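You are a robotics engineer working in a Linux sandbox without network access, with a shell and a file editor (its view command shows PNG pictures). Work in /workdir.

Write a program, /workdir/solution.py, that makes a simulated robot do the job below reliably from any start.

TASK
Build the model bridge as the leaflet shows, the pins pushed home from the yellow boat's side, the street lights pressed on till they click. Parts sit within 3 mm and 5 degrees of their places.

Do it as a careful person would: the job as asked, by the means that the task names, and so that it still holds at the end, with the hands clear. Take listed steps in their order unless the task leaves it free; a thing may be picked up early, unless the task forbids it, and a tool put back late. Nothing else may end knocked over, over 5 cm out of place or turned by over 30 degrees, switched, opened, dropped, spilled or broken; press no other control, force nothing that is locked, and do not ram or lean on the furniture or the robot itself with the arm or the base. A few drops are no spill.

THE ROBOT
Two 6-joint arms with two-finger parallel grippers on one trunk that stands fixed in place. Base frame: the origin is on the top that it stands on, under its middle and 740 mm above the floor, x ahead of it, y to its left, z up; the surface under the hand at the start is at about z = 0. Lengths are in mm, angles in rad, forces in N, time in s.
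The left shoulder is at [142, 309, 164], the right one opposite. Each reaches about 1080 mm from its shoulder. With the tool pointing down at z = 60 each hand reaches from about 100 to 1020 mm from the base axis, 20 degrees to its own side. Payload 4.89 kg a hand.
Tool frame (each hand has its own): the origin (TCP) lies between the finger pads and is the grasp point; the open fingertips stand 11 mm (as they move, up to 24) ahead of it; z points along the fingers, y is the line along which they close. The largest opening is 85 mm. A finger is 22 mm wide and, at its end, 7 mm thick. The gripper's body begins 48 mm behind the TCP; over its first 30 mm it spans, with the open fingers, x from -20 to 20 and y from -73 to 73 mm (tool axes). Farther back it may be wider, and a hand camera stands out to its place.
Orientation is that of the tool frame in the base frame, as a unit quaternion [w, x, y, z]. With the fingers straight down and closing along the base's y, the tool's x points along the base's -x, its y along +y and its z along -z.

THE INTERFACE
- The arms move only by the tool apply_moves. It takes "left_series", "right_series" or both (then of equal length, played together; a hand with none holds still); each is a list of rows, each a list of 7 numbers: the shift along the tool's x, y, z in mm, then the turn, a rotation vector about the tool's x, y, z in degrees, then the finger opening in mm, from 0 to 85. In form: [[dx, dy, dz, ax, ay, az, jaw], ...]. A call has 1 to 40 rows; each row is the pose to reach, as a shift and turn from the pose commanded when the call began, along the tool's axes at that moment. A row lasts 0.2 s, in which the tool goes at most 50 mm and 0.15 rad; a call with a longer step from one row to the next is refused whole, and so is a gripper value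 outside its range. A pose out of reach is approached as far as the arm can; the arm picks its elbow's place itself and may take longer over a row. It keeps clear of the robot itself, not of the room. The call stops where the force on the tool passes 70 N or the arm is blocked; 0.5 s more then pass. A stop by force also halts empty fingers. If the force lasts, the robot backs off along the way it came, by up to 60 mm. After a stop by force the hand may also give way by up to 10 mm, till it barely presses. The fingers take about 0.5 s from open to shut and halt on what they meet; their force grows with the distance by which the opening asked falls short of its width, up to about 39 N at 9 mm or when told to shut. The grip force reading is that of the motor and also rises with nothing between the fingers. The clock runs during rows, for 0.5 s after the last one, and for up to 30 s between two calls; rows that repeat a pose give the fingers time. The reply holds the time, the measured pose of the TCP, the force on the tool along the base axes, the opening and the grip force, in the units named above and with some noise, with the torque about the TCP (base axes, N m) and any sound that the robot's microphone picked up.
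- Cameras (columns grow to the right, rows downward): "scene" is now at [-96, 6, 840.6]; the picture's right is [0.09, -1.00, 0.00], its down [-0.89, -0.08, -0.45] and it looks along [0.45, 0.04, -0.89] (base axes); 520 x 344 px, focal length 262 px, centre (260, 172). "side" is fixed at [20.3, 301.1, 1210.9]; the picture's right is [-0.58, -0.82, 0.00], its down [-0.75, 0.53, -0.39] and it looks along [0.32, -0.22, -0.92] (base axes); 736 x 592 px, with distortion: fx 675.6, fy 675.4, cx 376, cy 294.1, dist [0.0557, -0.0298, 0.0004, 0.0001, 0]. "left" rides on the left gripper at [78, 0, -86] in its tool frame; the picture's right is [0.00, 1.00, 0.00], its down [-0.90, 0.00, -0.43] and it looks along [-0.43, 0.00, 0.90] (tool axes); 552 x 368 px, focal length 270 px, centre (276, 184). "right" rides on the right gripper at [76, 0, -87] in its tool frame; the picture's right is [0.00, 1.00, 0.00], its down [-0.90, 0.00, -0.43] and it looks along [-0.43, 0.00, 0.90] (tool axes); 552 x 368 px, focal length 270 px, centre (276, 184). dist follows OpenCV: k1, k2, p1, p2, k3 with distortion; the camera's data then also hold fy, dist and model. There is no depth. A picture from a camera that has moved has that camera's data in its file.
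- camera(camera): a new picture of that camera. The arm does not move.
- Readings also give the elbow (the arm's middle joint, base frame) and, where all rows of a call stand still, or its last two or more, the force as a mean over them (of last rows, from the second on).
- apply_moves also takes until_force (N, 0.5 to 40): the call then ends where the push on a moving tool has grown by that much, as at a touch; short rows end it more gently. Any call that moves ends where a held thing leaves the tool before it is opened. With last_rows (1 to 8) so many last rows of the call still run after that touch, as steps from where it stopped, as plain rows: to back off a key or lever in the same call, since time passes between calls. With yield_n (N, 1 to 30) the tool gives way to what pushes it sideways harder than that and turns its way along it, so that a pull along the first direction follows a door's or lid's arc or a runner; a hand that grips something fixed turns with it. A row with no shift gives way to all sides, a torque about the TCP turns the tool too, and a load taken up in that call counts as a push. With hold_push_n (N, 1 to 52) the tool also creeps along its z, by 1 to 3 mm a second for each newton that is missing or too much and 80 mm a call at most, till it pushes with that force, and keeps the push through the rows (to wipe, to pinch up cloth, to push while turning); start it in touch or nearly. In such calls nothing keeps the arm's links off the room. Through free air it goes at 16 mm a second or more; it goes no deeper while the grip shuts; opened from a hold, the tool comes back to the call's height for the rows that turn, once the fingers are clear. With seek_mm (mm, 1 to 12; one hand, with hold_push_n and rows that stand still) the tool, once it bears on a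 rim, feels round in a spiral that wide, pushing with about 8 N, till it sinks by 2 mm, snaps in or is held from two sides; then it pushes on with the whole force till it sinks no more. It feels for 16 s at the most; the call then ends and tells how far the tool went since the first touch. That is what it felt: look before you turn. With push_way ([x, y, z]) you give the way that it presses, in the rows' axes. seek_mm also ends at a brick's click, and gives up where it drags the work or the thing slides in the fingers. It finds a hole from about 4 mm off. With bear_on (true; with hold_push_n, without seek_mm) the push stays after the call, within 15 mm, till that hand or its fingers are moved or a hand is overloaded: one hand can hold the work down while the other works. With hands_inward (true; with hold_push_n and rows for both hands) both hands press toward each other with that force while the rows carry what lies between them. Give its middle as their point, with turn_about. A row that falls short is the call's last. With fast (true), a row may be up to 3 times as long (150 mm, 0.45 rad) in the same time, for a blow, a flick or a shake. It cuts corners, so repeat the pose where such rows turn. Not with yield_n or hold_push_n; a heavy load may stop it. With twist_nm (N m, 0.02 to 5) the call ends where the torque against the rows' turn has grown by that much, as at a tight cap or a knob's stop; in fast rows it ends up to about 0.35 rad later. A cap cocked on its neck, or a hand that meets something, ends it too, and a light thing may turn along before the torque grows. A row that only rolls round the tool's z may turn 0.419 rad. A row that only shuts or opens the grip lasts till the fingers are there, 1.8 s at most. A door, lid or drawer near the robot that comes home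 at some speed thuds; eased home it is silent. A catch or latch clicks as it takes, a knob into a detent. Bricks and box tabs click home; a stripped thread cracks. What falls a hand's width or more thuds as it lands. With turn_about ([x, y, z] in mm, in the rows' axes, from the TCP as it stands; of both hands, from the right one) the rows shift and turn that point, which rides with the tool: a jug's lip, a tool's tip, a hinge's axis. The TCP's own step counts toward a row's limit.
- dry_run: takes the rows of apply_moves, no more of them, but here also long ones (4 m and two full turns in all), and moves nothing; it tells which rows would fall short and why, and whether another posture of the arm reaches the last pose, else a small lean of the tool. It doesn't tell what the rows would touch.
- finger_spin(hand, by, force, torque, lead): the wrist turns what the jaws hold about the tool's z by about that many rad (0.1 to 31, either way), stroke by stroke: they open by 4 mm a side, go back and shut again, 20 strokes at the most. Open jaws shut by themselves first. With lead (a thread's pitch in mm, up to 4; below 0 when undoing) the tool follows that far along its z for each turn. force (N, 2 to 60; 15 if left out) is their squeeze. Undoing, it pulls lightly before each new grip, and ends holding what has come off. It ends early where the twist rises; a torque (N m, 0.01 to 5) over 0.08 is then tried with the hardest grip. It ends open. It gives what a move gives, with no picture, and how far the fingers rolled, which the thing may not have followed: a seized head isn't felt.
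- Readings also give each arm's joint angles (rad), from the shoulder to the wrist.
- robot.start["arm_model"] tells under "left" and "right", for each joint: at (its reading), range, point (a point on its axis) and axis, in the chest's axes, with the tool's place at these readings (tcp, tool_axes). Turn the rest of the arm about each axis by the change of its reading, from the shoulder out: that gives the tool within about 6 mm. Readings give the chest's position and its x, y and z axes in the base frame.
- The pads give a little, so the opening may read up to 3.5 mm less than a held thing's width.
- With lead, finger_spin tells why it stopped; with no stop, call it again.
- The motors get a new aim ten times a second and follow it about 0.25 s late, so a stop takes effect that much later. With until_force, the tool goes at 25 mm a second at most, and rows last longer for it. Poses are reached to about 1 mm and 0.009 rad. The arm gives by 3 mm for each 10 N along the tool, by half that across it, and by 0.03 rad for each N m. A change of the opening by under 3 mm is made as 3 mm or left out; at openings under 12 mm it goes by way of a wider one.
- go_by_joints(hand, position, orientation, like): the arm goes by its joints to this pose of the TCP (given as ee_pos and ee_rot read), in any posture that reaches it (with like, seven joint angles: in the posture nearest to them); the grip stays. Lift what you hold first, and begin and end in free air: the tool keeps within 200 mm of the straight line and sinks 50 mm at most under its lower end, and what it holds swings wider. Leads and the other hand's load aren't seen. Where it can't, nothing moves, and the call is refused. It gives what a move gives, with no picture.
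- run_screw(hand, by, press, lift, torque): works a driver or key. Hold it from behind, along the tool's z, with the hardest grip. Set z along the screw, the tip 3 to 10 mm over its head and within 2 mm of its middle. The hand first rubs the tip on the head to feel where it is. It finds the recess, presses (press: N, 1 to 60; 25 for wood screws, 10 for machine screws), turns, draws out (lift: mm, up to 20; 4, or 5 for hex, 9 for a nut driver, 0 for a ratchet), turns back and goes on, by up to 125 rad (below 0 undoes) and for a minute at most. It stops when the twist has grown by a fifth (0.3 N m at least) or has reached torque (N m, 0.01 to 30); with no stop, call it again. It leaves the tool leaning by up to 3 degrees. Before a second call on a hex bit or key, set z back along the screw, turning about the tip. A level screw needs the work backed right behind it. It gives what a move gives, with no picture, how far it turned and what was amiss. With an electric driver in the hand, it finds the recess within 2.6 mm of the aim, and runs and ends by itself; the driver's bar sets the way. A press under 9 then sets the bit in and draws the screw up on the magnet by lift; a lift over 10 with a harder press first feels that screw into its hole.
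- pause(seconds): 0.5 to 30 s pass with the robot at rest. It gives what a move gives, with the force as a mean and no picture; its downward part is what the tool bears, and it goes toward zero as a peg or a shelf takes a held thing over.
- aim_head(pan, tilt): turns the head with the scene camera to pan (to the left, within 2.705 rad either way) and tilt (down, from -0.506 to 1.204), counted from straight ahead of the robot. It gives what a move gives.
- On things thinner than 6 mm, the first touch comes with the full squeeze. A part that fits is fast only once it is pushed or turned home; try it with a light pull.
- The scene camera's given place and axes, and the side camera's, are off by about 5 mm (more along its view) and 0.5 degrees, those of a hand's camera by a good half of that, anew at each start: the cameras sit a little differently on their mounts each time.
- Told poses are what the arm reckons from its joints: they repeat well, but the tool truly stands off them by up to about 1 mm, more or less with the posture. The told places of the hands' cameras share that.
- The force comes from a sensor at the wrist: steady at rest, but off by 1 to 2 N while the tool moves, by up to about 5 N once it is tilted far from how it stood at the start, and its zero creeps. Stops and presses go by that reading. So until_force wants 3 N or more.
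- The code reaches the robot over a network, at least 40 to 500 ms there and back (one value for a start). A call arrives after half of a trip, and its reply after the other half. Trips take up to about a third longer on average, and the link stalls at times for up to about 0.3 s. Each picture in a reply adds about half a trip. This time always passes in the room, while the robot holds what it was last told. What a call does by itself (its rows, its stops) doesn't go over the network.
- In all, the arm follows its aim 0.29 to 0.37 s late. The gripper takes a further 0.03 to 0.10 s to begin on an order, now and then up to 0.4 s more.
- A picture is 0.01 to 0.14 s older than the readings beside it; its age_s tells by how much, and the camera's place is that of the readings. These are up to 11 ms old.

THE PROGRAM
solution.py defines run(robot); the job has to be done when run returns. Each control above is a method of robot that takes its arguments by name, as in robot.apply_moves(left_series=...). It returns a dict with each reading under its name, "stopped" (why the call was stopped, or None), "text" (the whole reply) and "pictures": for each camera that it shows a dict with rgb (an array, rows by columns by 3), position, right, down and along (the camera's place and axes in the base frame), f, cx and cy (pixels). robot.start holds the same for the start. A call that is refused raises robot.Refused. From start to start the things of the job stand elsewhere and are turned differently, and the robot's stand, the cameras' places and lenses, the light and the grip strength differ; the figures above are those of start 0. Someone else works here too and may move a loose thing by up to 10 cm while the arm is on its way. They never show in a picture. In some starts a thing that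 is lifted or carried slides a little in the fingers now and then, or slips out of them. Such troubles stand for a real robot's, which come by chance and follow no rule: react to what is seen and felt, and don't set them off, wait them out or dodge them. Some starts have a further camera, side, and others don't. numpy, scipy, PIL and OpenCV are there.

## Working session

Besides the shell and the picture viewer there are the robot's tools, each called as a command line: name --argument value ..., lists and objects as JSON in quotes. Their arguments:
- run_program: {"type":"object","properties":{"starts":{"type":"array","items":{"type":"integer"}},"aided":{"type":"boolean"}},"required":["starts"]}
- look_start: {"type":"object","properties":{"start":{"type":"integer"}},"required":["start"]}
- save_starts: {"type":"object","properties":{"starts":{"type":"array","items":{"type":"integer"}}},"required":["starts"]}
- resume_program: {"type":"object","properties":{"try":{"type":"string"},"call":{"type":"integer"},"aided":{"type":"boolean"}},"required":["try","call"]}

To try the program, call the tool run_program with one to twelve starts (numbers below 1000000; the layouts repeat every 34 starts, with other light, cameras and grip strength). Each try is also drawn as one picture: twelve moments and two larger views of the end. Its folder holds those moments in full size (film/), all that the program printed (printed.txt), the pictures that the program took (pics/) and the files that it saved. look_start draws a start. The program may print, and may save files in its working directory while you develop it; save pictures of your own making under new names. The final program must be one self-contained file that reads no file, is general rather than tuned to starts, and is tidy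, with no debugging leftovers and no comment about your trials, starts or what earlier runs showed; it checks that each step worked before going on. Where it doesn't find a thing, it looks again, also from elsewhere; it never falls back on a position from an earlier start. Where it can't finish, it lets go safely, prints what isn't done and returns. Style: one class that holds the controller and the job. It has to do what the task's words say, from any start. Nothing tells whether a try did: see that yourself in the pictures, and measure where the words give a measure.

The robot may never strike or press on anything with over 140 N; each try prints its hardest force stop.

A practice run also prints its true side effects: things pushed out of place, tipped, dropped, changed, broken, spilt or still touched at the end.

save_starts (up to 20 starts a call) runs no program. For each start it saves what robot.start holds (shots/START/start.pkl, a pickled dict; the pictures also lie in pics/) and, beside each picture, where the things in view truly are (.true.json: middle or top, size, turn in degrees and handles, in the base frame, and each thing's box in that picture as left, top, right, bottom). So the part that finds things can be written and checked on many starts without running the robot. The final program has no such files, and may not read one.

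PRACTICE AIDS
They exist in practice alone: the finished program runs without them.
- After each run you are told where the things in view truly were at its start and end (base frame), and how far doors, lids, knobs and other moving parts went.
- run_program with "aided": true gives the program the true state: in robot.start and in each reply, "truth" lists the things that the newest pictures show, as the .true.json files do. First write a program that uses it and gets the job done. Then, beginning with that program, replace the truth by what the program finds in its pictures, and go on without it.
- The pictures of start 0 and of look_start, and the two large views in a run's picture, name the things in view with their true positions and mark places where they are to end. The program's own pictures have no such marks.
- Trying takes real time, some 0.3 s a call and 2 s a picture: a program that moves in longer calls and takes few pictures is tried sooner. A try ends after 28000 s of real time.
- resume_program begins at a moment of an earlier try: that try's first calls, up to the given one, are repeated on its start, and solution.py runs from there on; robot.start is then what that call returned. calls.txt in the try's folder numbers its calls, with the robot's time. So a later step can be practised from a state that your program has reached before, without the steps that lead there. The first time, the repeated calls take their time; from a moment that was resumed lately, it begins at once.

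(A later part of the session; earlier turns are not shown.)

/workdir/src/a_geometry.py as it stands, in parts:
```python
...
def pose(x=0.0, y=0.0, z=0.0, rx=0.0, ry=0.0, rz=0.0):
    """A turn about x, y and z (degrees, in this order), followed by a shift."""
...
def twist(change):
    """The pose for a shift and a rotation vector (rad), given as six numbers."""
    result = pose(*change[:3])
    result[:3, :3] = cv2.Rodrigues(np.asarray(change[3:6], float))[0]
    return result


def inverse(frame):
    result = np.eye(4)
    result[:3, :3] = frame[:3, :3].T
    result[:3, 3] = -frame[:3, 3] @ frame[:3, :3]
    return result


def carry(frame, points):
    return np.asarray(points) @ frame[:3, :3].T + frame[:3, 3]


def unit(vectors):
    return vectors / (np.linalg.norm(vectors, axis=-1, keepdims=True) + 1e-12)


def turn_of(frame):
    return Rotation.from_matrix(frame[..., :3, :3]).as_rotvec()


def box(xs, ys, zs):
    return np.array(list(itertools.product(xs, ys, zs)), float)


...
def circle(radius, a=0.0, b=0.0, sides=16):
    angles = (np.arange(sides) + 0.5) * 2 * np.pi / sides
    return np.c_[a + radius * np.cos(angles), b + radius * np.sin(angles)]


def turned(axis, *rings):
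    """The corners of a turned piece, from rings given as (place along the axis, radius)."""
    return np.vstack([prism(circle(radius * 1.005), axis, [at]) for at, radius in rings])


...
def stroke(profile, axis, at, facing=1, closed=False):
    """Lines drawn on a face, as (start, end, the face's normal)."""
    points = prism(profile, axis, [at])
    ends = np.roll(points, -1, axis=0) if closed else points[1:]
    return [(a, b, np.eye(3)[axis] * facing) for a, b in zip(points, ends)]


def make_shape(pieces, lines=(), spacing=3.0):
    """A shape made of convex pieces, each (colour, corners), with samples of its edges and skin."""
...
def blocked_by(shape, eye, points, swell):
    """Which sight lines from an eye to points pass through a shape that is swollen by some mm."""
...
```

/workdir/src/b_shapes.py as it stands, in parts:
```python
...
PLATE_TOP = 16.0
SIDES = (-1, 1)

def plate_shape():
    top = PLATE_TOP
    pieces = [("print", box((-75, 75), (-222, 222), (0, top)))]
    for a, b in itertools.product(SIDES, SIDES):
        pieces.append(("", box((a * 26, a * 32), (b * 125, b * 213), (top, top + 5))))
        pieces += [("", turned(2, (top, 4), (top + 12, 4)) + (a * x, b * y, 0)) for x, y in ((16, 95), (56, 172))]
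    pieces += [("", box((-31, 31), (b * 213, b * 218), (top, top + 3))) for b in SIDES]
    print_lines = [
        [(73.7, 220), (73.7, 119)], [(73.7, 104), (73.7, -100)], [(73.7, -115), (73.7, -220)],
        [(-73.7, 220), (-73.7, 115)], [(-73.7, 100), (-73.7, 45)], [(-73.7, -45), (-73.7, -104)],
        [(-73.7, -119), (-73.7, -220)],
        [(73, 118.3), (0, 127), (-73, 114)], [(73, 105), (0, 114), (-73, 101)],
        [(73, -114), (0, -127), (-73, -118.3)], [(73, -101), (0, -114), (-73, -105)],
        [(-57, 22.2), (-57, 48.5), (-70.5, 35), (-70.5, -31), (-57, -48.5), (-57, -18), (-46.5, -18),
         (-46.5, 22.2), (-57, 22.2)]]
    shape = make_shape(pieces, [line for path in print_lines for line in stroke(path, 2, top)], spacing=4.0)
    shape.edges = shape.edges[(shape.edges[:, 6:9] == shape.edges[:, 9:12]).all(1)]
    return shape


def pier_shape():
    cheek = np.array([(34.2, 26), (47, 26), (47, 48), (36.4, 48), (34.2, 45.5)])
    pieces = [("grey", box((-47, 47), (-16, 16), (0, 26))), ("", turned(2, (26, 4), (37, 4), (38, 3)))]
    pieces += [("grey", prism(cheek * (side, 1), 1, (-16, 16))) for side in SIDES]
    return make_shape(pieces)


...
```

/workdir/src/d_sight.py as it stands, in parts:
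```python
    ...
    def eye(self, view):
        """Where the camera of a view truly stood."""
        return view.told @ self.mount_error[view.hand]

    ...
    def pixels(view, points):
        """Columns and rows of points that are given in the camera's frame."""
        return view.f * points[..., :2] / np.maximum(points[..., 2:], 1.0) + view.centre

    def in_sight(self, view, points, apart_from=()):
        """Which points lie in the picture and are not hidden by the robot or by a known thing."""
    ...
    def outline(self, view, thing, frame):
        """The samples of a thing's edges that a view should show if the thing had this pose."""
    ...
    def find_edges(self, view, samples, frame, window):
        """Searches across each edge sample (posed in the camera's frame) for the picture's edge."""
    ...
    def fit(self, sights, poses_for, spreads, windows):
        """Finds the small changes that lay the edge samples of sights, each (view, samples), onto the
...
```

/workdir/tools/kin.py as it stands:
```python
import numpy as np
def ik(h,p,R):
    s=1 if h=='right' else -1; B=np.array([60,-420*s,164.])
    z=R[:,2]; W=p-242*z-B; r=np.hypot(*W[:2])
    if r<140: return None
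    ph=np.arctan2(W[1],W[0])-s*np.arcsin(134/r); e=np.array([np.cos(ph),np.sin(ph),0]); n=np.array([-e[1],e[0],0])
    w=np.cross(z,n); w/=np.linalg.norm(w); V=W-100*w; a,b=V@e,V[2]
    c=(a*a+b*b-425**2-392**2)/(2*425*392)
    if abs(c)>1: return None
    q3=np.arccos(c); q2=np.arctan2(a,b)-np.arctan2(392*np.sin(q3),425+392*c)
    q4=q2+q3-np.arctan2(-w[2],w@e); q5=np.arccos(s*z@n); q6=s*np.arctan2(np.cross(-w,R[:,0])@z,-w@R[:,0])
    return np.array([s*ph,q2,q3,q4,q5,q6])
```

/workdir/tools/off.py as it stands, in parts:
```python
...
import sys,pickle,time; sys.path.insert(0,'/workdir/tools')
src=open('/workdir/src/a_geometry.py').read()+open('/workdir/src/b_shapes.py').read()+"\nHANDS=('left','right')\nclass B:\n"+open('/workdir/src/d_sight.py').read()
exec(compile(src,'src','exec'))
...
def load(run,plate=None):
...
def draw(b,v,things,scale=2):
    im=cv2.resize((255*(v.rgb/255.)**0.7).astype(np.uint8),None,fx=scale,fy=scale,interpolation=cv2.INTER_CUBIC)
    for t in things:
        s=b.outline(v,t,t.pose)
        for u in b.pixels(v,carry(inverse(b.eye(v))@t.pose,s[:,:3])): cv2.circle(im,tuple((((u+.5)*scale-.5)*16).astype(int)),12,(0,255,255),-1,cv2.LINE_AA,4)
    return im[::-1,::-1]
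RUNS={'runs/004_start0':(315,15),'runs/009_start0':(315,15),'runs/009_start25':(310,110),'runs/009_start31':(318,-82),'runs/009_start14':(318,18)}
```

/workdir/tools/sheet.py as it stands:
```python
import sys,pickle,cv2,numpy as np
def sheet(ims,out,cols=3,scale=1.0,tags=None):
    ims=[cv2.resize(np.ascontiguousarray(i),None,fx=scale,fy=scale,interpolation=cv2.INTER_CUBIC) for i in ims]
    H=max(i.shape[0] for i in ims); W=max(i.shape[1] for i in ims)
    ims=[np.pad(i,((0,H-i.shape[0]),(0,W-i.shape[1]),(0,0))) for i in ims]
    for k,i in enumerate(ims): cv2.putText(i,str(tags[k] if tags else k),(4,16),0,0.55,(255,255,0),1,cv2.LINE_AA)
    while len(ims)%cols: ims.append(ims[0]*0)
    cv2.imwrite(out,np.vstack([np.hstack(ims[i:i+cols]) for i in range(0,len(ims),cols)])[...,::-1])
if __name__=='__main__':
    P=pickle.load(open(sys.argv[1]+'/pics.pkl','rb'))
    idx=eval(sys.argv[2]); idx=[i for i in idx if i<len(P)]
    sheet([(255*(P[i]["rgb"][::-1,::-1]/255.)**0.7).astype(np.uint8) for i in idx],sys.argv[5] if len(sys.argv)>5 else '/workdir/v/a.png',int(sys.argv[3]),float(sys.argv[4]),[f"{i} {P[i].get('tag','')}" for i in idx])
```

View /workdir/v/a.png

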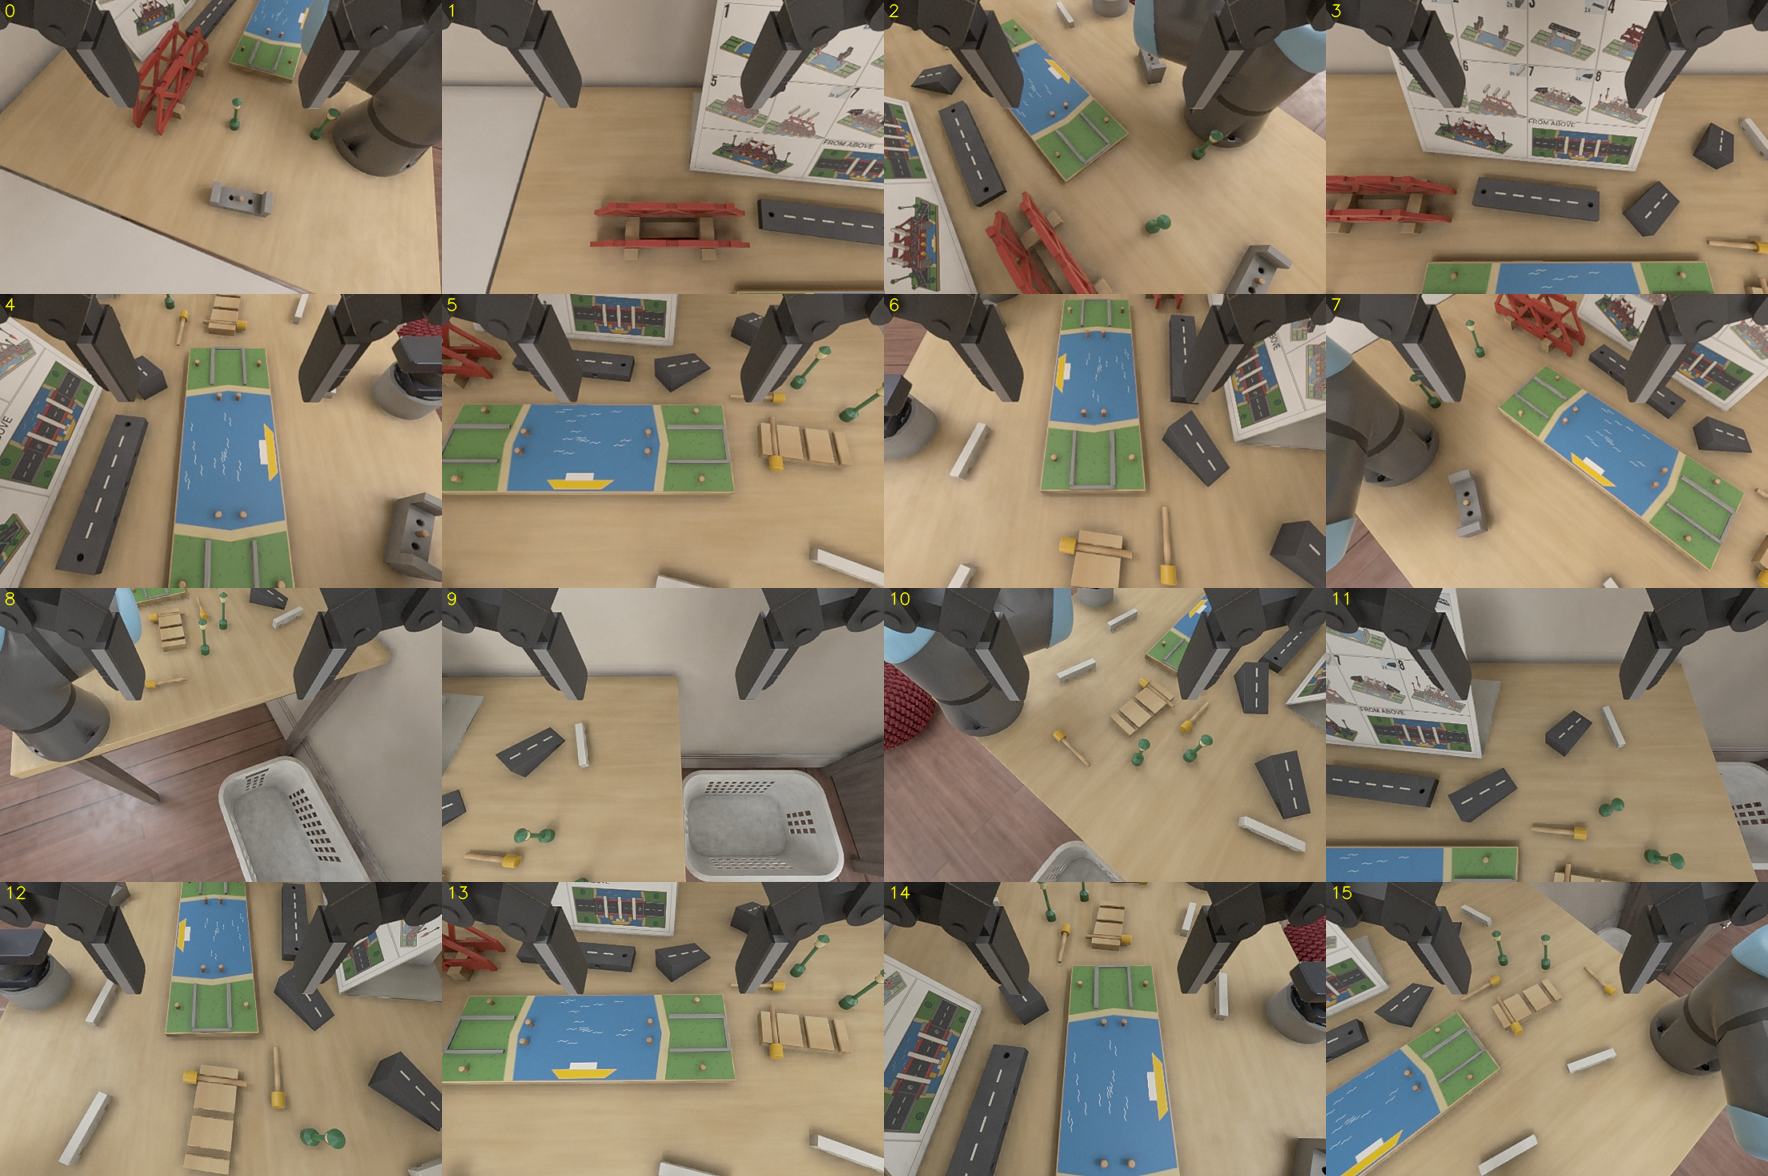

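View /workdir/v/b.png

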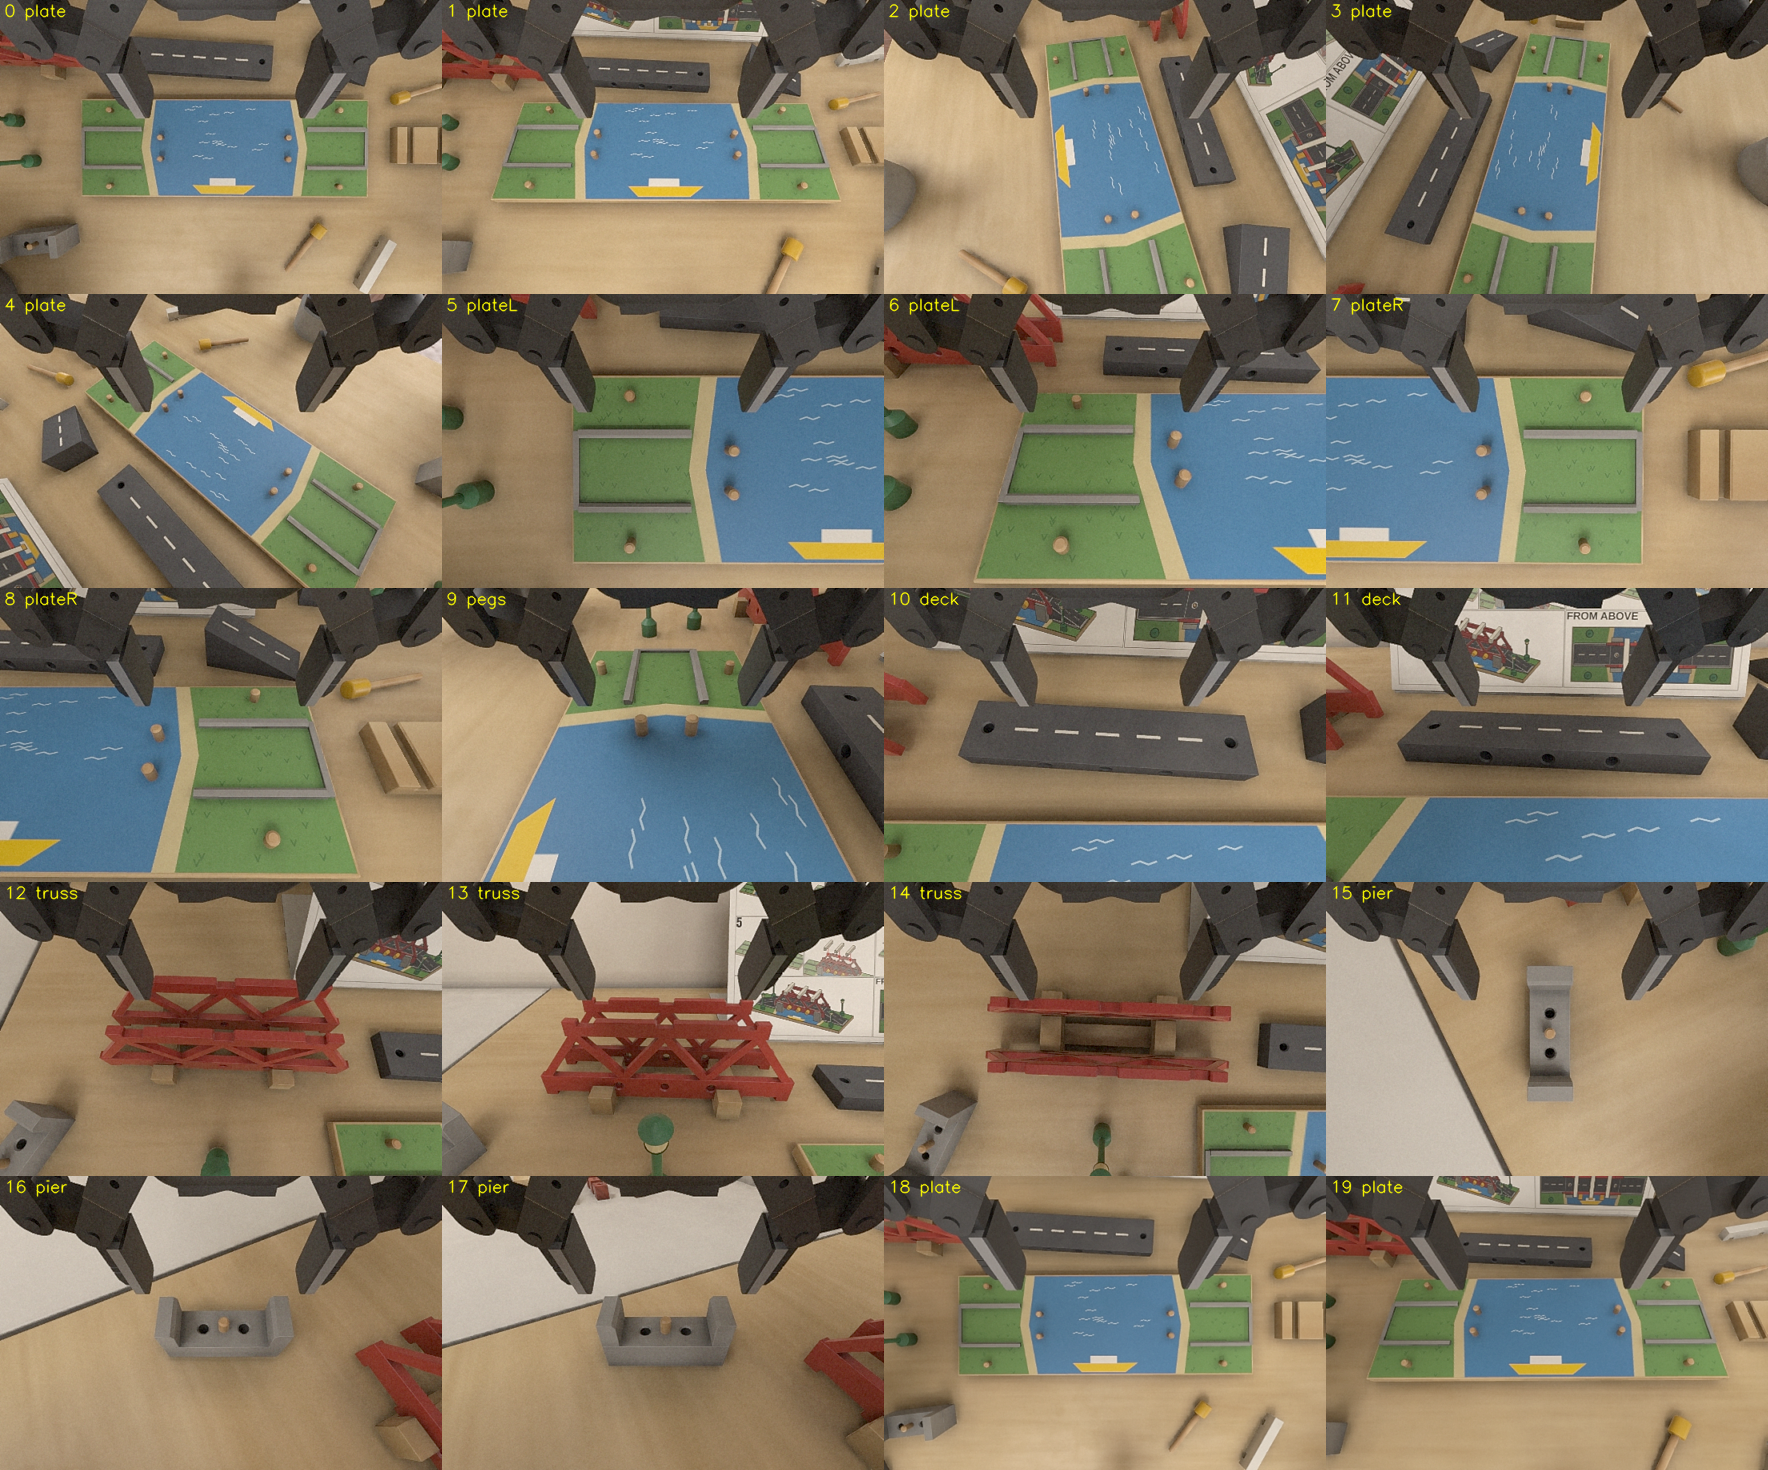

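```bash
cd /workdir; python - <<'E'
s=open('src/b_shapes.py').read()
s=s.replace("""[(-57, 22.2), (-57, 48.5), (-70.5, 35), (-70.5, -31), (-57, -48.5), (-57, -18), (-46.5, -18),
         (-46.5, 22.2), (-57, 22.2)]]""","""[(-57.35, 22.2), (-57.35, 49.5), (-71.1, 35.1), (-71.1, -31), (-57.35, -49.4), (-57.35, -17.6),
         (-47.2, -17.6), (-47.2, 22.2), (-57.35, 22.2)]]""")
s=s.replace("[(73, 105), (0, 114), (-73, 101)]","[(73, 104.8), (0, 113.8), (-73, 100.8)]").replace("[(73, -101), (0, -114), (-73, -105)]","[(73, -100.8), (0, -113.8), (-73, -104.8)]")
open('src/b_shapes.py','w').write(s)
E
cat >> tools/off.py <<'E'
def ortho(b,v,frame,us,vs,res,grid=10):
    """plane z=0 of frame; u (frame x) up, v (frame y) left"""
    U=np.arange(us[1],us[0],-res); W=np.arange(vs[1],vs[0],-res)
    P=np.stack(np.broadcast_arrays(U[:,None],W[None],0.),-1)
    uv=b.pixels(v,carry(inverse(b.eye(v))@frame,P)).astype(np.float32)
    im=cv2.remap((255*(v.rgb/255.)**0.7).astype(np.uint8),uv,None,cv2.INTER_CUBIC)
    o=im.copy()
    for u in range(int(np.ceil(us[0]/grid))*grid,int(us[1]),grid):
        r=int(round((us[1]-u)/res)); cv2.line(o,(0,r),(o.shape[1],r),(0,255,255),1)
    for w in range(int(np.ceil(vs[0]/grid))*grid,int(vs[1]),grid):
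        c=int(round((vs[1]-w)/res)); cv2.line(o,(c,0),(c,o.shape[0]),(0,255,255),1)
    im=cv2.addWeighted(im,.8,o,.2,0)
    for u in range(int(np.ceil(us[0]/grid/2))*grid*2,int(us[1]),grid*2): cv2.putText(im,str(u),(0,int((us[1]-u)/res)+4),0,.35,(255,255,0),1)
    for w in range(int(np.ceil(vs[0]/grid/2))*grid*2,int(vs[1]),grid*2): cv2.putText(im,str(w),(int((vs[1]-w)/res)-8,10),0,.35,(255,255,0),1)
    return im
def fitflat(b,t,V,wins=((6,4,3),(3,2,2))):
    for w in wins:
        S=[(v,b.outline(v,t,t.pose)) for v in V]; S=[s for s in S if len(s[1])>5]
        def D(c): 
            m=pose(*carry(t.pose,t.shape.middle)); return m@twist([c[0],c[1],0,0,0,c[2]])@inverse(m)
        c=b.fit(S,lambda c:[inverse(b.eye(v))@D(c)@t.pose for v,_ in S],[10,10,.2],w); t.pose=D(c)@t.pose
    return S
E
python - <<'E'
exec(open('tools/off.py').read())
b,V=load('runs/004_start0',(315,15))
P=pickle.load(open('runs/004_start0/pics.pkl','rb')); print([(i,p['tag']) for i,p in enumerate(P)])
print(b.plate.pose[:3,3])
ims=[]
for i,c in ((5,(56,172)),(5,(-56,172)),(6,(-56,172)),(7,(56,-172)),(7,(-56,-172)),(8,(-56,-172)),(5,(16,95)),(6,(-16,95)),(9,(16,95)),(7,(16,-95)),(8,(-16,-95)),(8,(16,-95))):
    ims.append(ortho(b,V[i],b.plate.pose@pose(z=28),(c[0]-12,c[0]+12),(c[1]-12,c[1]+12),.1,4))
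sheet(ims,'v/a.png',6)
E
python tools/sheet.py runs/004_start0 "range(20,44)" 4 0.7 v/b.png
```

```text
[(0, 'plate'), (1, 'plate'), (2, 'plate'), (3, 'plate'), (4, 'plate'), (5, 'plateL'), (6, 'plateL'), (7, 'plateR'), (8, 'plateR'), (9, 'pegs'), (10, 'deck'), (11, 'deck'), (12, 'truss'), (13, 'truss'), (14, 'truss'), (15, 'pier'), (16, 'pier'), (17, 'pier'), (18, 'plate'), (19, 'plate'), (20, 'plate'), (21, 'plate'), (22, 'plate'), (23, 'pin'), (24, 'brace'), (25, 'ramp'), (26, 'lamp'), (27, 'cradle')]
[315.7  14.9   0. ]
```

View /workdir/v/a.png

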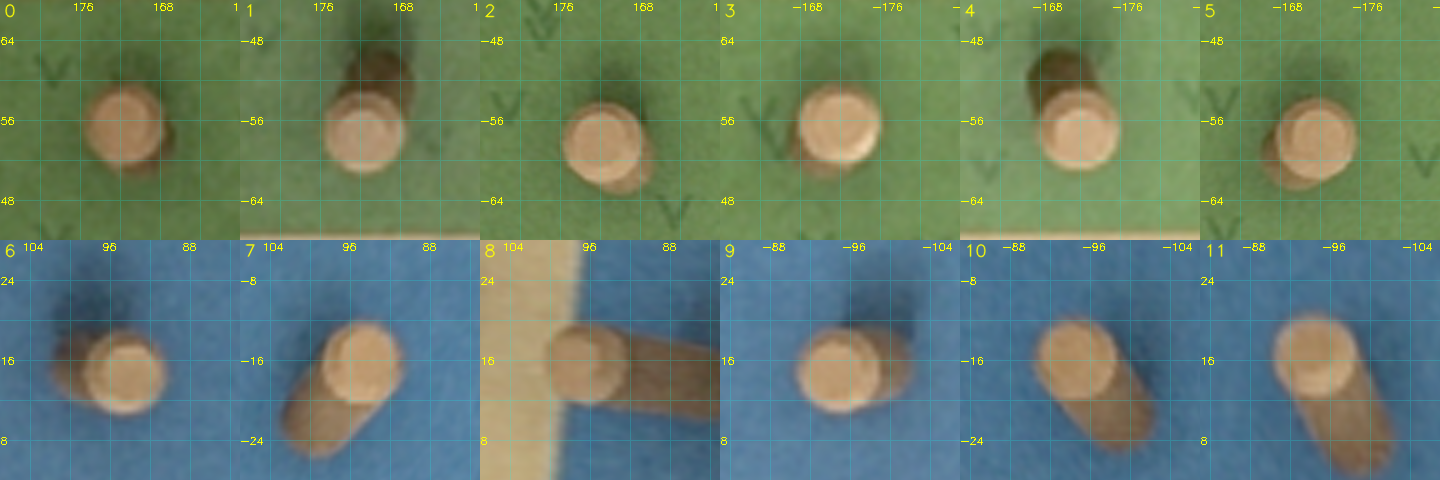

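View /workdir/v/b.png

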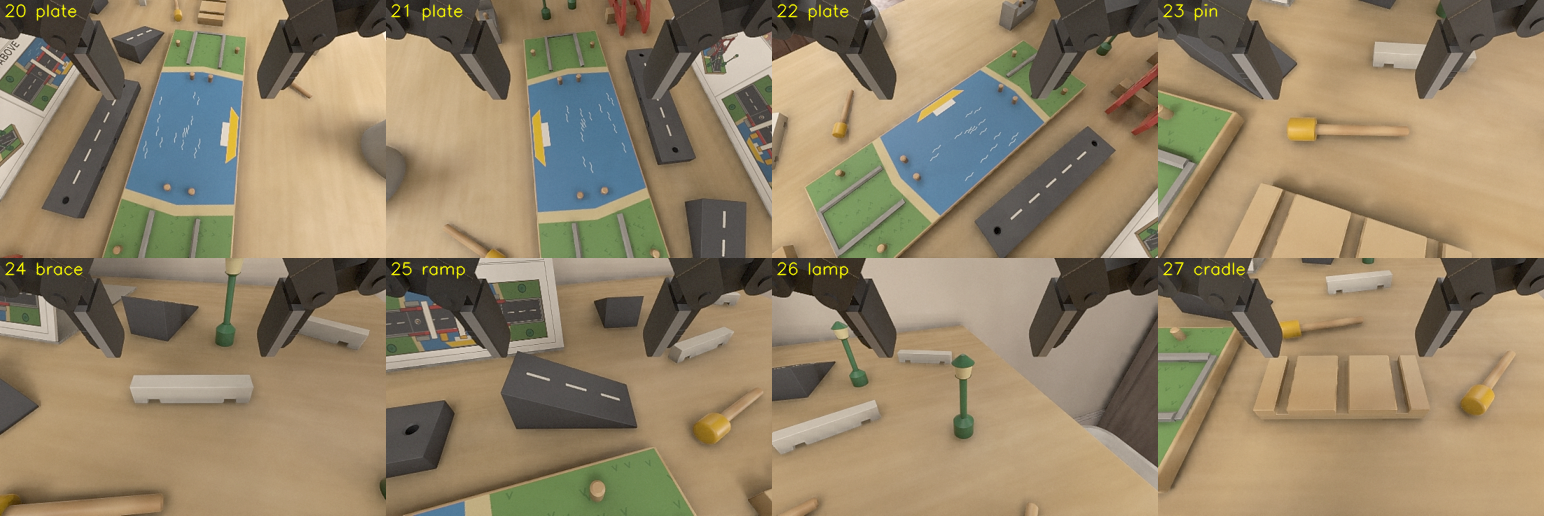

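```bash
cd /workdir; cat >> tools/off.py <<'E'
def refine_views(b,V):
    for v in V:
        for w in ((4,3,2),(2,2)):
            s=b.outline(v,b.plate,b.plate.pose)
            if len(s)<60: continue
            c=b.fit([(v,s)],lambda c:[inverse(b.eye(v)@twist(c))@b.plate.pose],[1,1,1,.002,.002,.002],w)
            v.told=b.eye(v)@twist(c)@inverse(b.mount_error[v.hand])
E
python - <<'E'
exec(open('tools/off.py').read())
b,V=load('runs/004_start0',(315,15))
refine_views(b,V)
peg=make_shape([("",turned(2,(0,4),(11,4),(12,3)))],spacing=1)
b.things=[]
for x,y in ((56,172),(-56,172),(56,-172),(-56,-172),(16,95),(-16,95),(16,-95),(-16,-95)):
    t=Record(shape=peg,pose=b.plate.pose@pose(x,y,16),hand=None)
    for k in range(2):
        S=[(v,b.outline(v,t,t.pose)) for v in V[:10]+V[18:23]]
        S=[(v,s[s[:,2]>2]) for v,s in S]
        c=b.fit(S,lambda c:[inverse(b.eye(v))@t.pose@pose(*c) for v,_ in S],[3,3,3],(3,2,2)); t.pose=t.pose@pose(*c)
    print(x,y,(inverse(b.plate.pose)@t.pose)[:3,3])
b.things=[b.plate]+b.true
for t in b.true:
    p0=t.pose.copy(); fitflat(b,t,V); print(t.kind,p0[:3,3],t.pose[:2,3]-p0[:2,3],np.degrees(turn_of(t.pose@inverse(p0)))[2].round(1))
def crop(i,kind,r=110,sc=4):
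    v=V[i]; c=[(np.linalg.norm(b.pixels(v,carry(inverse(b.eye(v))@t.pose,t.shape.middle))-v.centre),k) for k,t in enumerate(b.true) if t.kind==kind]
    t=b.true[min(c)[1]]; im=draw(b,v,b.true,sc)[::-1,::-1]; u=(b.pixels(v,carry(inverse(b.eye(v))@t.pose,t.shape.middle))*sc).astype(int)
    return im[max(0,u[1]-70*sc):u[1]+70*sc,max(0,u[0]-r*sc):u[0]+r*sc][::-1,::-1]
sheet([crop(23,'pin'),crop(24,'brace'),crop(25,'ramp'),crop(26,'light'),crop(16,'pier'),crop(17,'pier')],'v/a.png',2)
E
```

```text
56 172 [ 56.23 172.3   14.69]
-56 172 [-57.91 172.36  14.5 ]
56 -172 [  56.11 -172.49   14.61]
-56 -172 [ -58.04 -172.53   14.33]
16 95 [15.18 95.25 17.68]
-16 95 [-16.97  95.34  17.29]
16 -95 [ 15.04 -95.53  17.39]
-16 -95 [-16.95 -95.43  17.22]Traceback (most recent call last):
  File "<stdin>", line 20, in <module>
  File "<stdin>", line 18, in crop
ValueError: min() iterable argument is empty
```

View /workdir/v/a.png

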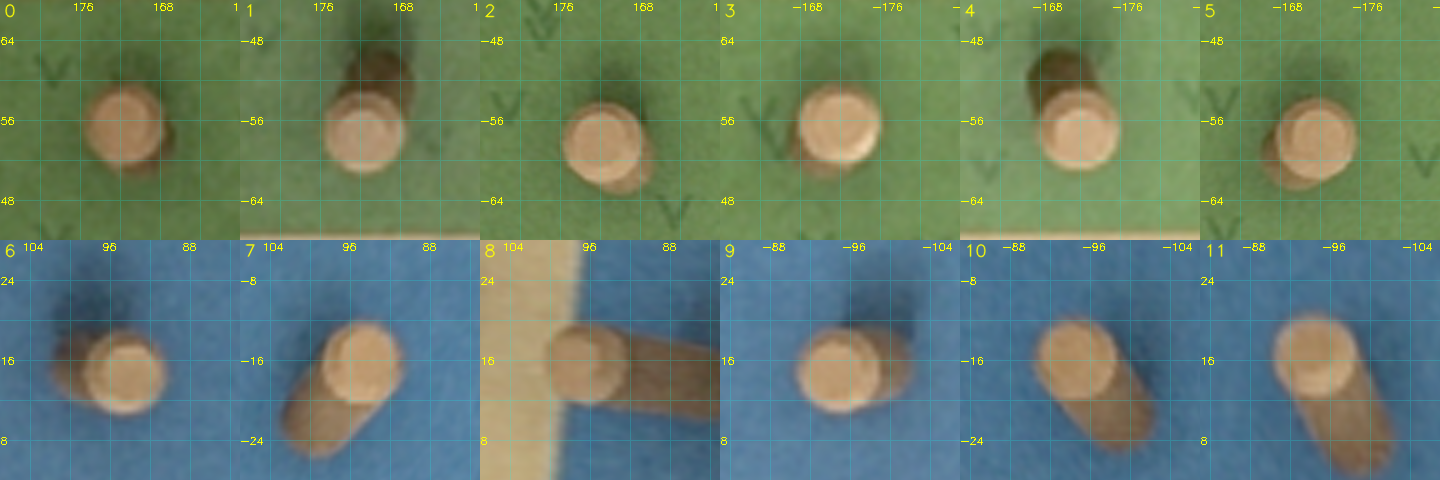

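```bash
cd /workdir; cat > tools/fitprint.py <<'E'
exec(open('tools/off.py').read())
from scipy.optimize import least_squares
from scipy.sparse import lil_matrix
lines=[[(73.7, 220), (73.7, 119)], [(73.7, 104), (73.7, -100)], [(73.7, -115), (73.7, -220)],
        [(-73.7, 220), (-73.7, 115)], [(-73.7, 100), (-73.7, 45)], [(-73.7, -45), (-73.7, -104)],
        [(-73.7, -119), (-73.7, -220)],
        [(73, 118.3), (0, 127), (-73, 114)], [(73, 105), (0, 114), (-73, 101)],
        [(73, -114), (0, -127), (-73, -118.3)], [(73, -101), (0, -114), (-73, -105)],
[(-57.35, 22.2), (-57.35, 49.5), (-71.1, 35.1), (-71.1, -31), (-57.35, -49.4), (-57.35, -17.6),
         (-47.2, -17.6), (-47.2, 22.2), (-57.35, 22.2)],[(72,220.5),(36,220.5)],[(-72,220.5),(-36,220.5)],[(72,-220.5),(36,-220.5)],[(-72,-220.5),(-36,-220.5)]]
segs=np.array([(a,c) for p in lines for a,c in zip(p,p[1:])],float)+[0.9,0]
pegs=make_shape([("",turned(2,(16,4),(15+h,4),(16+h,3))+(a*x,c*y,0)) for x,y,h in((16,95,13),(57,172,10)) for a in SIDES for c in SIDES],spacing=1)
sets=[load(r,RUNS[r]) for r in ('runs/004_start0','runs/009_start25')]
W=[]
for b,V in sets:
    refine_views(b,V)
    for v in V:
        if len(b.outline(v,b.plate,b.plate.pose))>90 and np.linalg.norm(v.told[:3,3]-b.plate.pose[:3,3])<430: W.append((b,v))
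    b.P=b.plate.pose@pose(-.9)
print(len(W)); x=np.zeros(6*len(W)+2*len(segs)+3)
def model(x):
    o=x[6*len(W):-3].reshape(-1,2); S=[]
    for (a,c),d in zip(segs,o):
        n=max(3,int(np.linalg.norm(c-a)/3)); t=((np.arange(n)+1)/(n+1))[:,None]; u=unit(c-a); nn=np.array([-u[1],u[0]])
        S.append(np.c_[a+t*(c-a)+nn*(d[0]*(1-t)+d[1]*t),np.full(n,16),np.tile([*u,0],(n,1))])
    return np.vstack(S)
def pegm(s,x):
    s=s.copy(); lamp=abs(s[:,1])>130; s[:,2]+=np.where(lamp,x[-1],x[-2]); s[lamp,0]+=np.sign(s[lamp,0])*x[-3]; return s
for it in range(3):
    obs=[]; M=model(x)
    for k,(b,v) in enumerate(W):
        F=inverse(b.eye(v)@twist(x[6*k:6*k+6]))@b.P
        vis=b.in_sight(v,carry(b.P,M[:,:3]),[b.plate]); ps=b.outline(v,Record(shape=pegs),b.P); ps=ps[ps[:,2]>18]
        obs.append((vis,ps,b.find_edges(v,np.vstack([M[vis],pegm(ps,x)]),F,2)))
    def res(x):
        M=model(x); R=[]
        for k,((b,v),(vis,ps,e)) in enumerate(zip(W,obs)):
            F=inverse(b.eye(v)@twist(x[6*k:6*k+6]))@b.P
            R.append(np.sum((b.pixels(v,carry(F,np.vstack([M[vis],pegm(ps,x)])[:,:3]))-e.spots)*e.across,1)*np.sqrt(e.weight))
        return np.concatenate(R+[(x[:6*len(W)].reshape(-1,6)/[1,1,1,.002,.002,.002]).ravel()*.3,x[6*len(W):]*.05])
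    r=least_squares(res,x,loss='cauchy',f_scale=.3,x_scale='jac',max_nfev=8); x=r.x; print(np.median(abs(r.fun)),x[-3:])
for (a,c),d in zip(segs,x[6*len(W):-3].reshape(-1,2)):
    u=unit(c-a); nn=np.array([-u[1],u[0]]); print(a+nn*d[0],c+nn*d[1])
print(x[:6*len(W)].reshape(-1,6)[:,:3].T)
b,V=sets[0]
sheet([ortho(b,V[i],b.P@pose(z=z),(-85,85),ys,.25) for i,ys in((5,(110,235)),(7,(-235,-110))) for z in (16,21)],'v/a.png',4)
E
python tools/fitprint.py
```

```text
20
0.09576684039401503 [-0.08  0.4   0.32]
0.08664423292598229 [-0.08  0.43  0.44]
0.08438571284897058 [-0.09  0.44  0.43]
[ 74.58 220.  ] [ 74.55 119.  ]
[ 74.53 104.  ] [  74.57 -100.  ]
[  74.69 -115.  ] [  74.76 -220.  ]
[-72.85 220.  ] [-72.77 115.  ]
[-72.78 100.  ] [-72.73  45.  ]
[-72.71 -45.  ] [ -72.65 -104.  ]
[ -72.67 -119.  ] [ -72.68 -220.  ]
[ 73.83 117.75] [  0.84 126.51]
[  0.95 126.71] [-72.06 113.77]
[ 73.85 104.59] [  0.82 113.36]
[  0.97 113.59] [-72.04 100.64]
[  73.78 -113.31] [   0.8  -126.42]
[   0.95 -126.59] [ -72.06 -117.99]
[  73.75 -100.14] [   0.77 -113.26]
[   0.97 -113.42] [ -72.08 -104.82]
[-56.6  22.2] [-56.49  49.5 ]
[-56.14  49.21] [-70.13  35.03]
[-70.17  35.1 ] [-70.21 -31.  ]
[-70.06 -30.9 ] [-56.25 -49.25]
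[-56.47 -49.4 ] [-56.6 -17.6]
[-56.45 -17.59] [-46.3  -17.59]
[-46.3 -17.6] [-46.31  22.2 ]
[-46.3   22.13] [-56.45  22.14]
[ 72.9  217.37] [ 36.9 217.9]
[-71.1 217.8] [-35.1  217.93]
[  72.9  -217.69] [  36.9  -217.64]
[ -71.1  -218.91] [ -35.1  -219.34]
[[ 0.12  0.45 -0.31  0.62  0.74 -0.33 -0.73  0.56  0.71  0.18  0.3   0.35  0.54 -0.11 -0.76  0.29  2.6   2.1   1.01  2.58]
 [ 1.92  0.13  0.85  0.6  -0.3  -0.01 -2.6  -0.33 -2.47 -0.1   1.27  0.29  0.48  0.64 -0.82 -0.67  0.06 -2.77 -0.06 -0.42]
 [ 0.6   0.88  0.58  0.5   0.7   0.11  0.85  0.03  0.84 -0.07  0.62  0.68  0.52  0.6   0.88  1.47  0.76 -0.1   0.54  0.48]]
```

View /workdir/v/a.png

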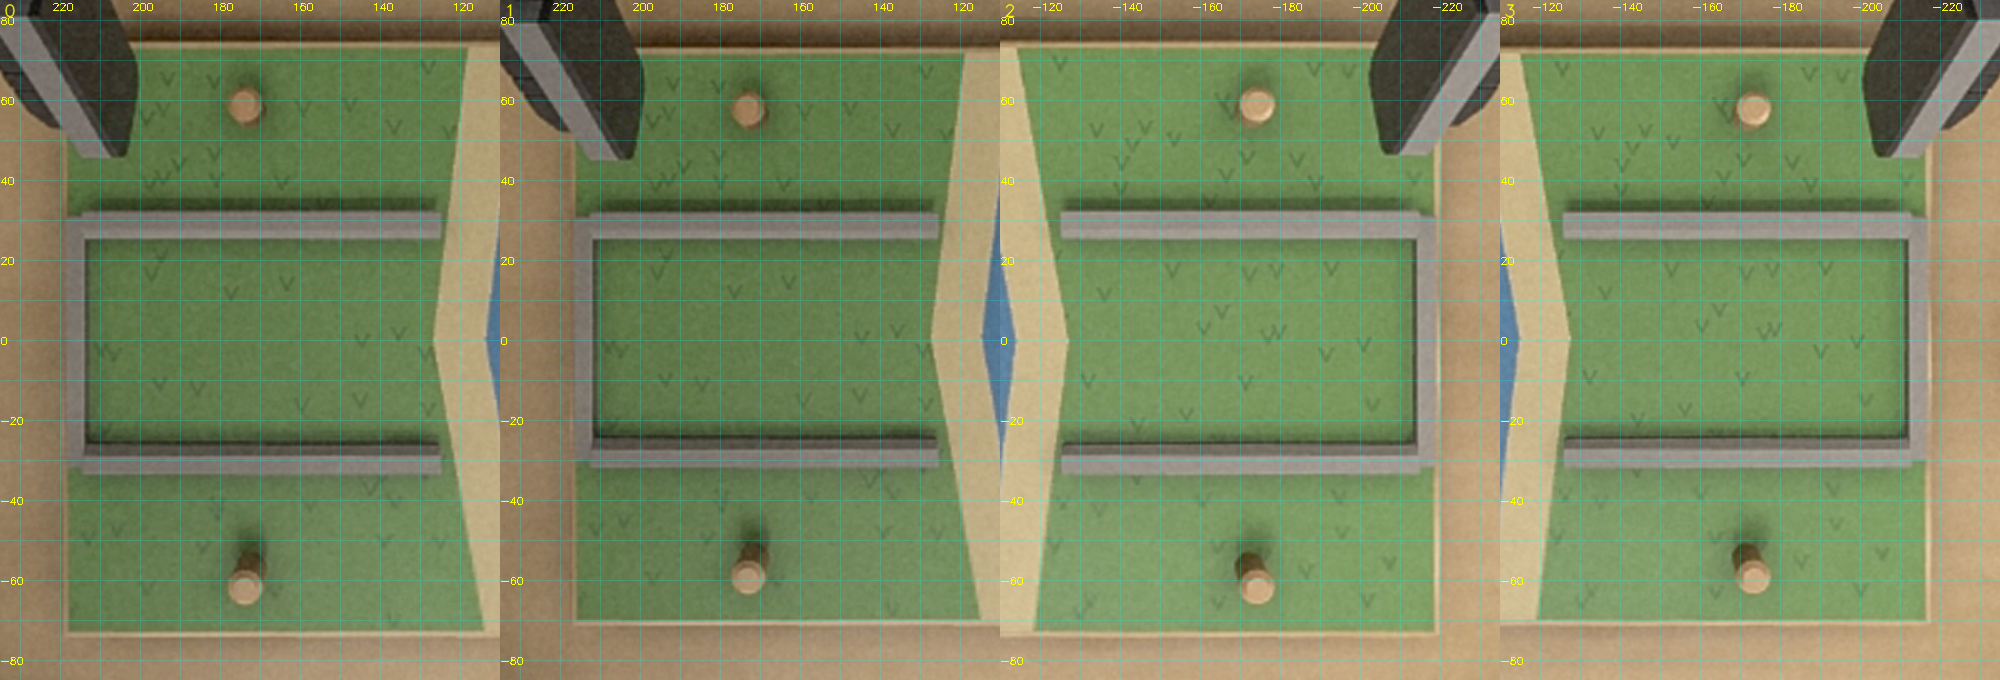

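```bash
cd /workdir; python - <<'E'
s=open('src/b_shapes.py').read()
a=s.index('def plate_shape'); e=s.index('def pier_shape')
s=s[:a]+'''def plate_shape():
    top = PLATE_TOP
    pieces = [("print", box((-75, 75), (-219.5, 219.5), (0, top)))]
    paths = [[(72.8, 104), (72.8, -100)], [(-72.8, 100), (-72.8, 45)], [(-72.8, -45), (-72.8, -104)],
             [(-56.5, 22.1), (-56.5, 49.1), (-70.2, 35), (-70.2, -30.8), (-56.5, -49), (-56.5, -17.6),
              (-46.3, -17.6), (-46.3, 22.1), (-56.5, 22.1)]]
    for b in SIDES:
        pieces.append(("", box((-31, 31), (b * 212.7, b * 218), (top, top + 3))))
        paths += [b * np.array(path) for path in (
            [(36, 217.5), (72.8, 217.5), (72.8, 117.8), (0, 126.6), (-72.8, 113.6), (-72.8, 217.5), (-36, 217.5)],
            [(72.8, 104.7), (0, 113.5), (-72.8, 100.4)])]
        for a in SIDES:
            pieces.append(("", box((a * 25.8, a * 32), (b * 125, b * 213), (top, top + 6))))
            pieces += [("", turned(2, (top, 4), (top + high, 4)) + (a * x, b * y, 0))
                       for x, y, high in ((16, 95, 13), (57, 172, 10))]
    shape = make_shape(pieces, [line for path in paths for line in stroke(path, 2, top)], spacing=4.0)
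    shape.edges = shape.edges[(shape.edges[:, 6:9] == shape.edges[:, 9:12]).all(1)]
    return shape


'''+s[e:]
open('src/b_shapes.py','w').write(s)
E
python - <<'E'
exec(open('tools/off.py').read())
import json,glob
ims=[]
for r in list(RUNS)[1:]:
    b,V=load(r,RUNS[r]); b.things+=b.true
    for t in b.true: fitflat(b,t,V)
    pickle.dump([(t.kind,t.pose) for t in b.true],open(r+'/fitted.pkl','wb'))
    for h in HANDS:
        im=np.full((420,420,3),255,np.uint8); im2=im.copy()
        G=np.array([(x,y,0) for x in range(100,650,15) for y in range(-450,450,15)],float)
        W=np.vstack([v.rgb[tuple(b.pixels(v,carry(inverse(b.eye(v)),G[b.in_sight(v,G)])).round().astype(int).T[::-1])] for v in V if v.hand==h]).astype(float)
        wood=np.median(W,0); print(r,h,wood,[np.median(v.rgb[tuple(b.pixels(v,carry(inverse(b.eye(v)),G[b.in_sight(v,G)])).round().astype(int).T[::-1])][:,1]) for v in V if v.hand==h])
        D={'wood':[W]}
        for v in V:
            if v.hand!=h: continue
            for t in b.true+[b.plate]:
                sk=t.shape.skin; P=carry(t.pose,sk[:,:3]); e=b.eye(v)[:3,3]
                ok=(np.sum(unit(e-P)*(sk[:,3:]@t.pose[:3,:3].T),1)>.3)&(t.shape.colours!='')&~blocked_by(t.shape,carry(inverse(t.pose),e),sk[:,:3],-.15)
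                P=P[ok]; P=P[b.in_sight(v,P,[t])][::(20 if t.kind=='plate' else 1)]
                D.setdefault(t.kind,[]).append(v.rgb[tuple(b.pixels(v,carry(inverse(b.eye(v)),P)).round().astype(int).T[::-1])].astype(float))
        C=dict(wood=(200,150,80),pier=(0,160,255),deck=(0,0,0),ramp=(0,0,0),truss=(255,0,0),pin=(220,220,0),brace=(255,0,255),light=(0,130,0),plate=(120,255,120))
        for k,L in D.items():
            L=np.vstack(L); L=np.log((L[::max(1,len(L)//700)]+8)/(wood+8))
            for p in L:
                cv2.circle(im,(int(210+180*(p[0]-p[1])),int(210-180*(p[2]-p[1]))),1,C[k],-1)
                cv2.circle(im2,(int(210+180*(p[2]-p[0])),int(140-150*p.mean())),1,C[k],-1)
        for i in (im,im2):
            for g in range(-5,6): cv2.line(i,(210+36*g,0),(210+36*g,420),(200,200,200) if g else (0,0,0))
        for g in range(-5,6): cv2.line(im,(0,210+36*g),(420,210+36*g),(200,200,200) if g else (0,0,0))
        for g in range(-5,10): cv2.line(im2,(0,140+30*g),(420,140+30*g),(200,200,200) if g else (0,0,0))
        ims+=[im,im2]
sheet(ims[:4]+ims[8:16],'v/a.png',4)
E
```

```text
runs/009_start0 left [125.  97.  64.] [np.float64(77.0), np.float64(90.0), np.float64(89.5), np.float64(102.0), np.float64(108.0), np.float64(111.5), np.float64(100.0), np.float64(101.0)]
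runs/009_start0 right [147. 116.  77.] [np.float64(113.0), np.float64(109.0), np.float64(114.0), np.float64(109.0), np.float64(110.0), np.float64(129.0), np.float64(124.0), np.float64(131.0)]
runs/009_start25 left [135. 106.  73.] [np.float64(83.0), np.float64(84.0), np.float64(105.0), np.float64(98.0), np.float64(117.0), np.float64(115.0), np.float64(110.0), np.float64(114.0)]
runs/009_start25 right [139. 116.  81.] [np.float64(118.0), np.float64(125.0), np.float64(119.0), np.float64(101.0), np.float64(114.0), np.float64(123.0), np.float64(113.0), np.float64(117.0)]
runs/009_start31 left [131. 103.  68.] [np.float64(89.0), np.float64(98.5), np.float64(104.0), np.float64(95.0), np.float64(108.0), np.float64(111.0), np.float64(105.0), np.float64(110.0)]
runs/009_start31 right [127. 105.  72.] [np.float64(89.0), np.float64(90.5), np.float64(106.0), np.float64(100.0), np.float64(119.0), np.float64(109.0), np.float64(108.0), np.float64(114.0)]
runs/009_start14 left [119.  94.  64.] [np.float64(90.0), np.float64(85.0), np.float64(95.0), np.float64(93.0), np.float64(112.0), np.float64(100.0), np.float64(95.0), np.float64(93.0)]
runs/009_start14 right [111.  90.  62.] [np.float64(90.0), np.float64(83.0), np.float64(91.0), np.float64(82.0), np.float64(91.0), np.float64(93.0), np.float64(95.0), np.float64(96.0)]
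```

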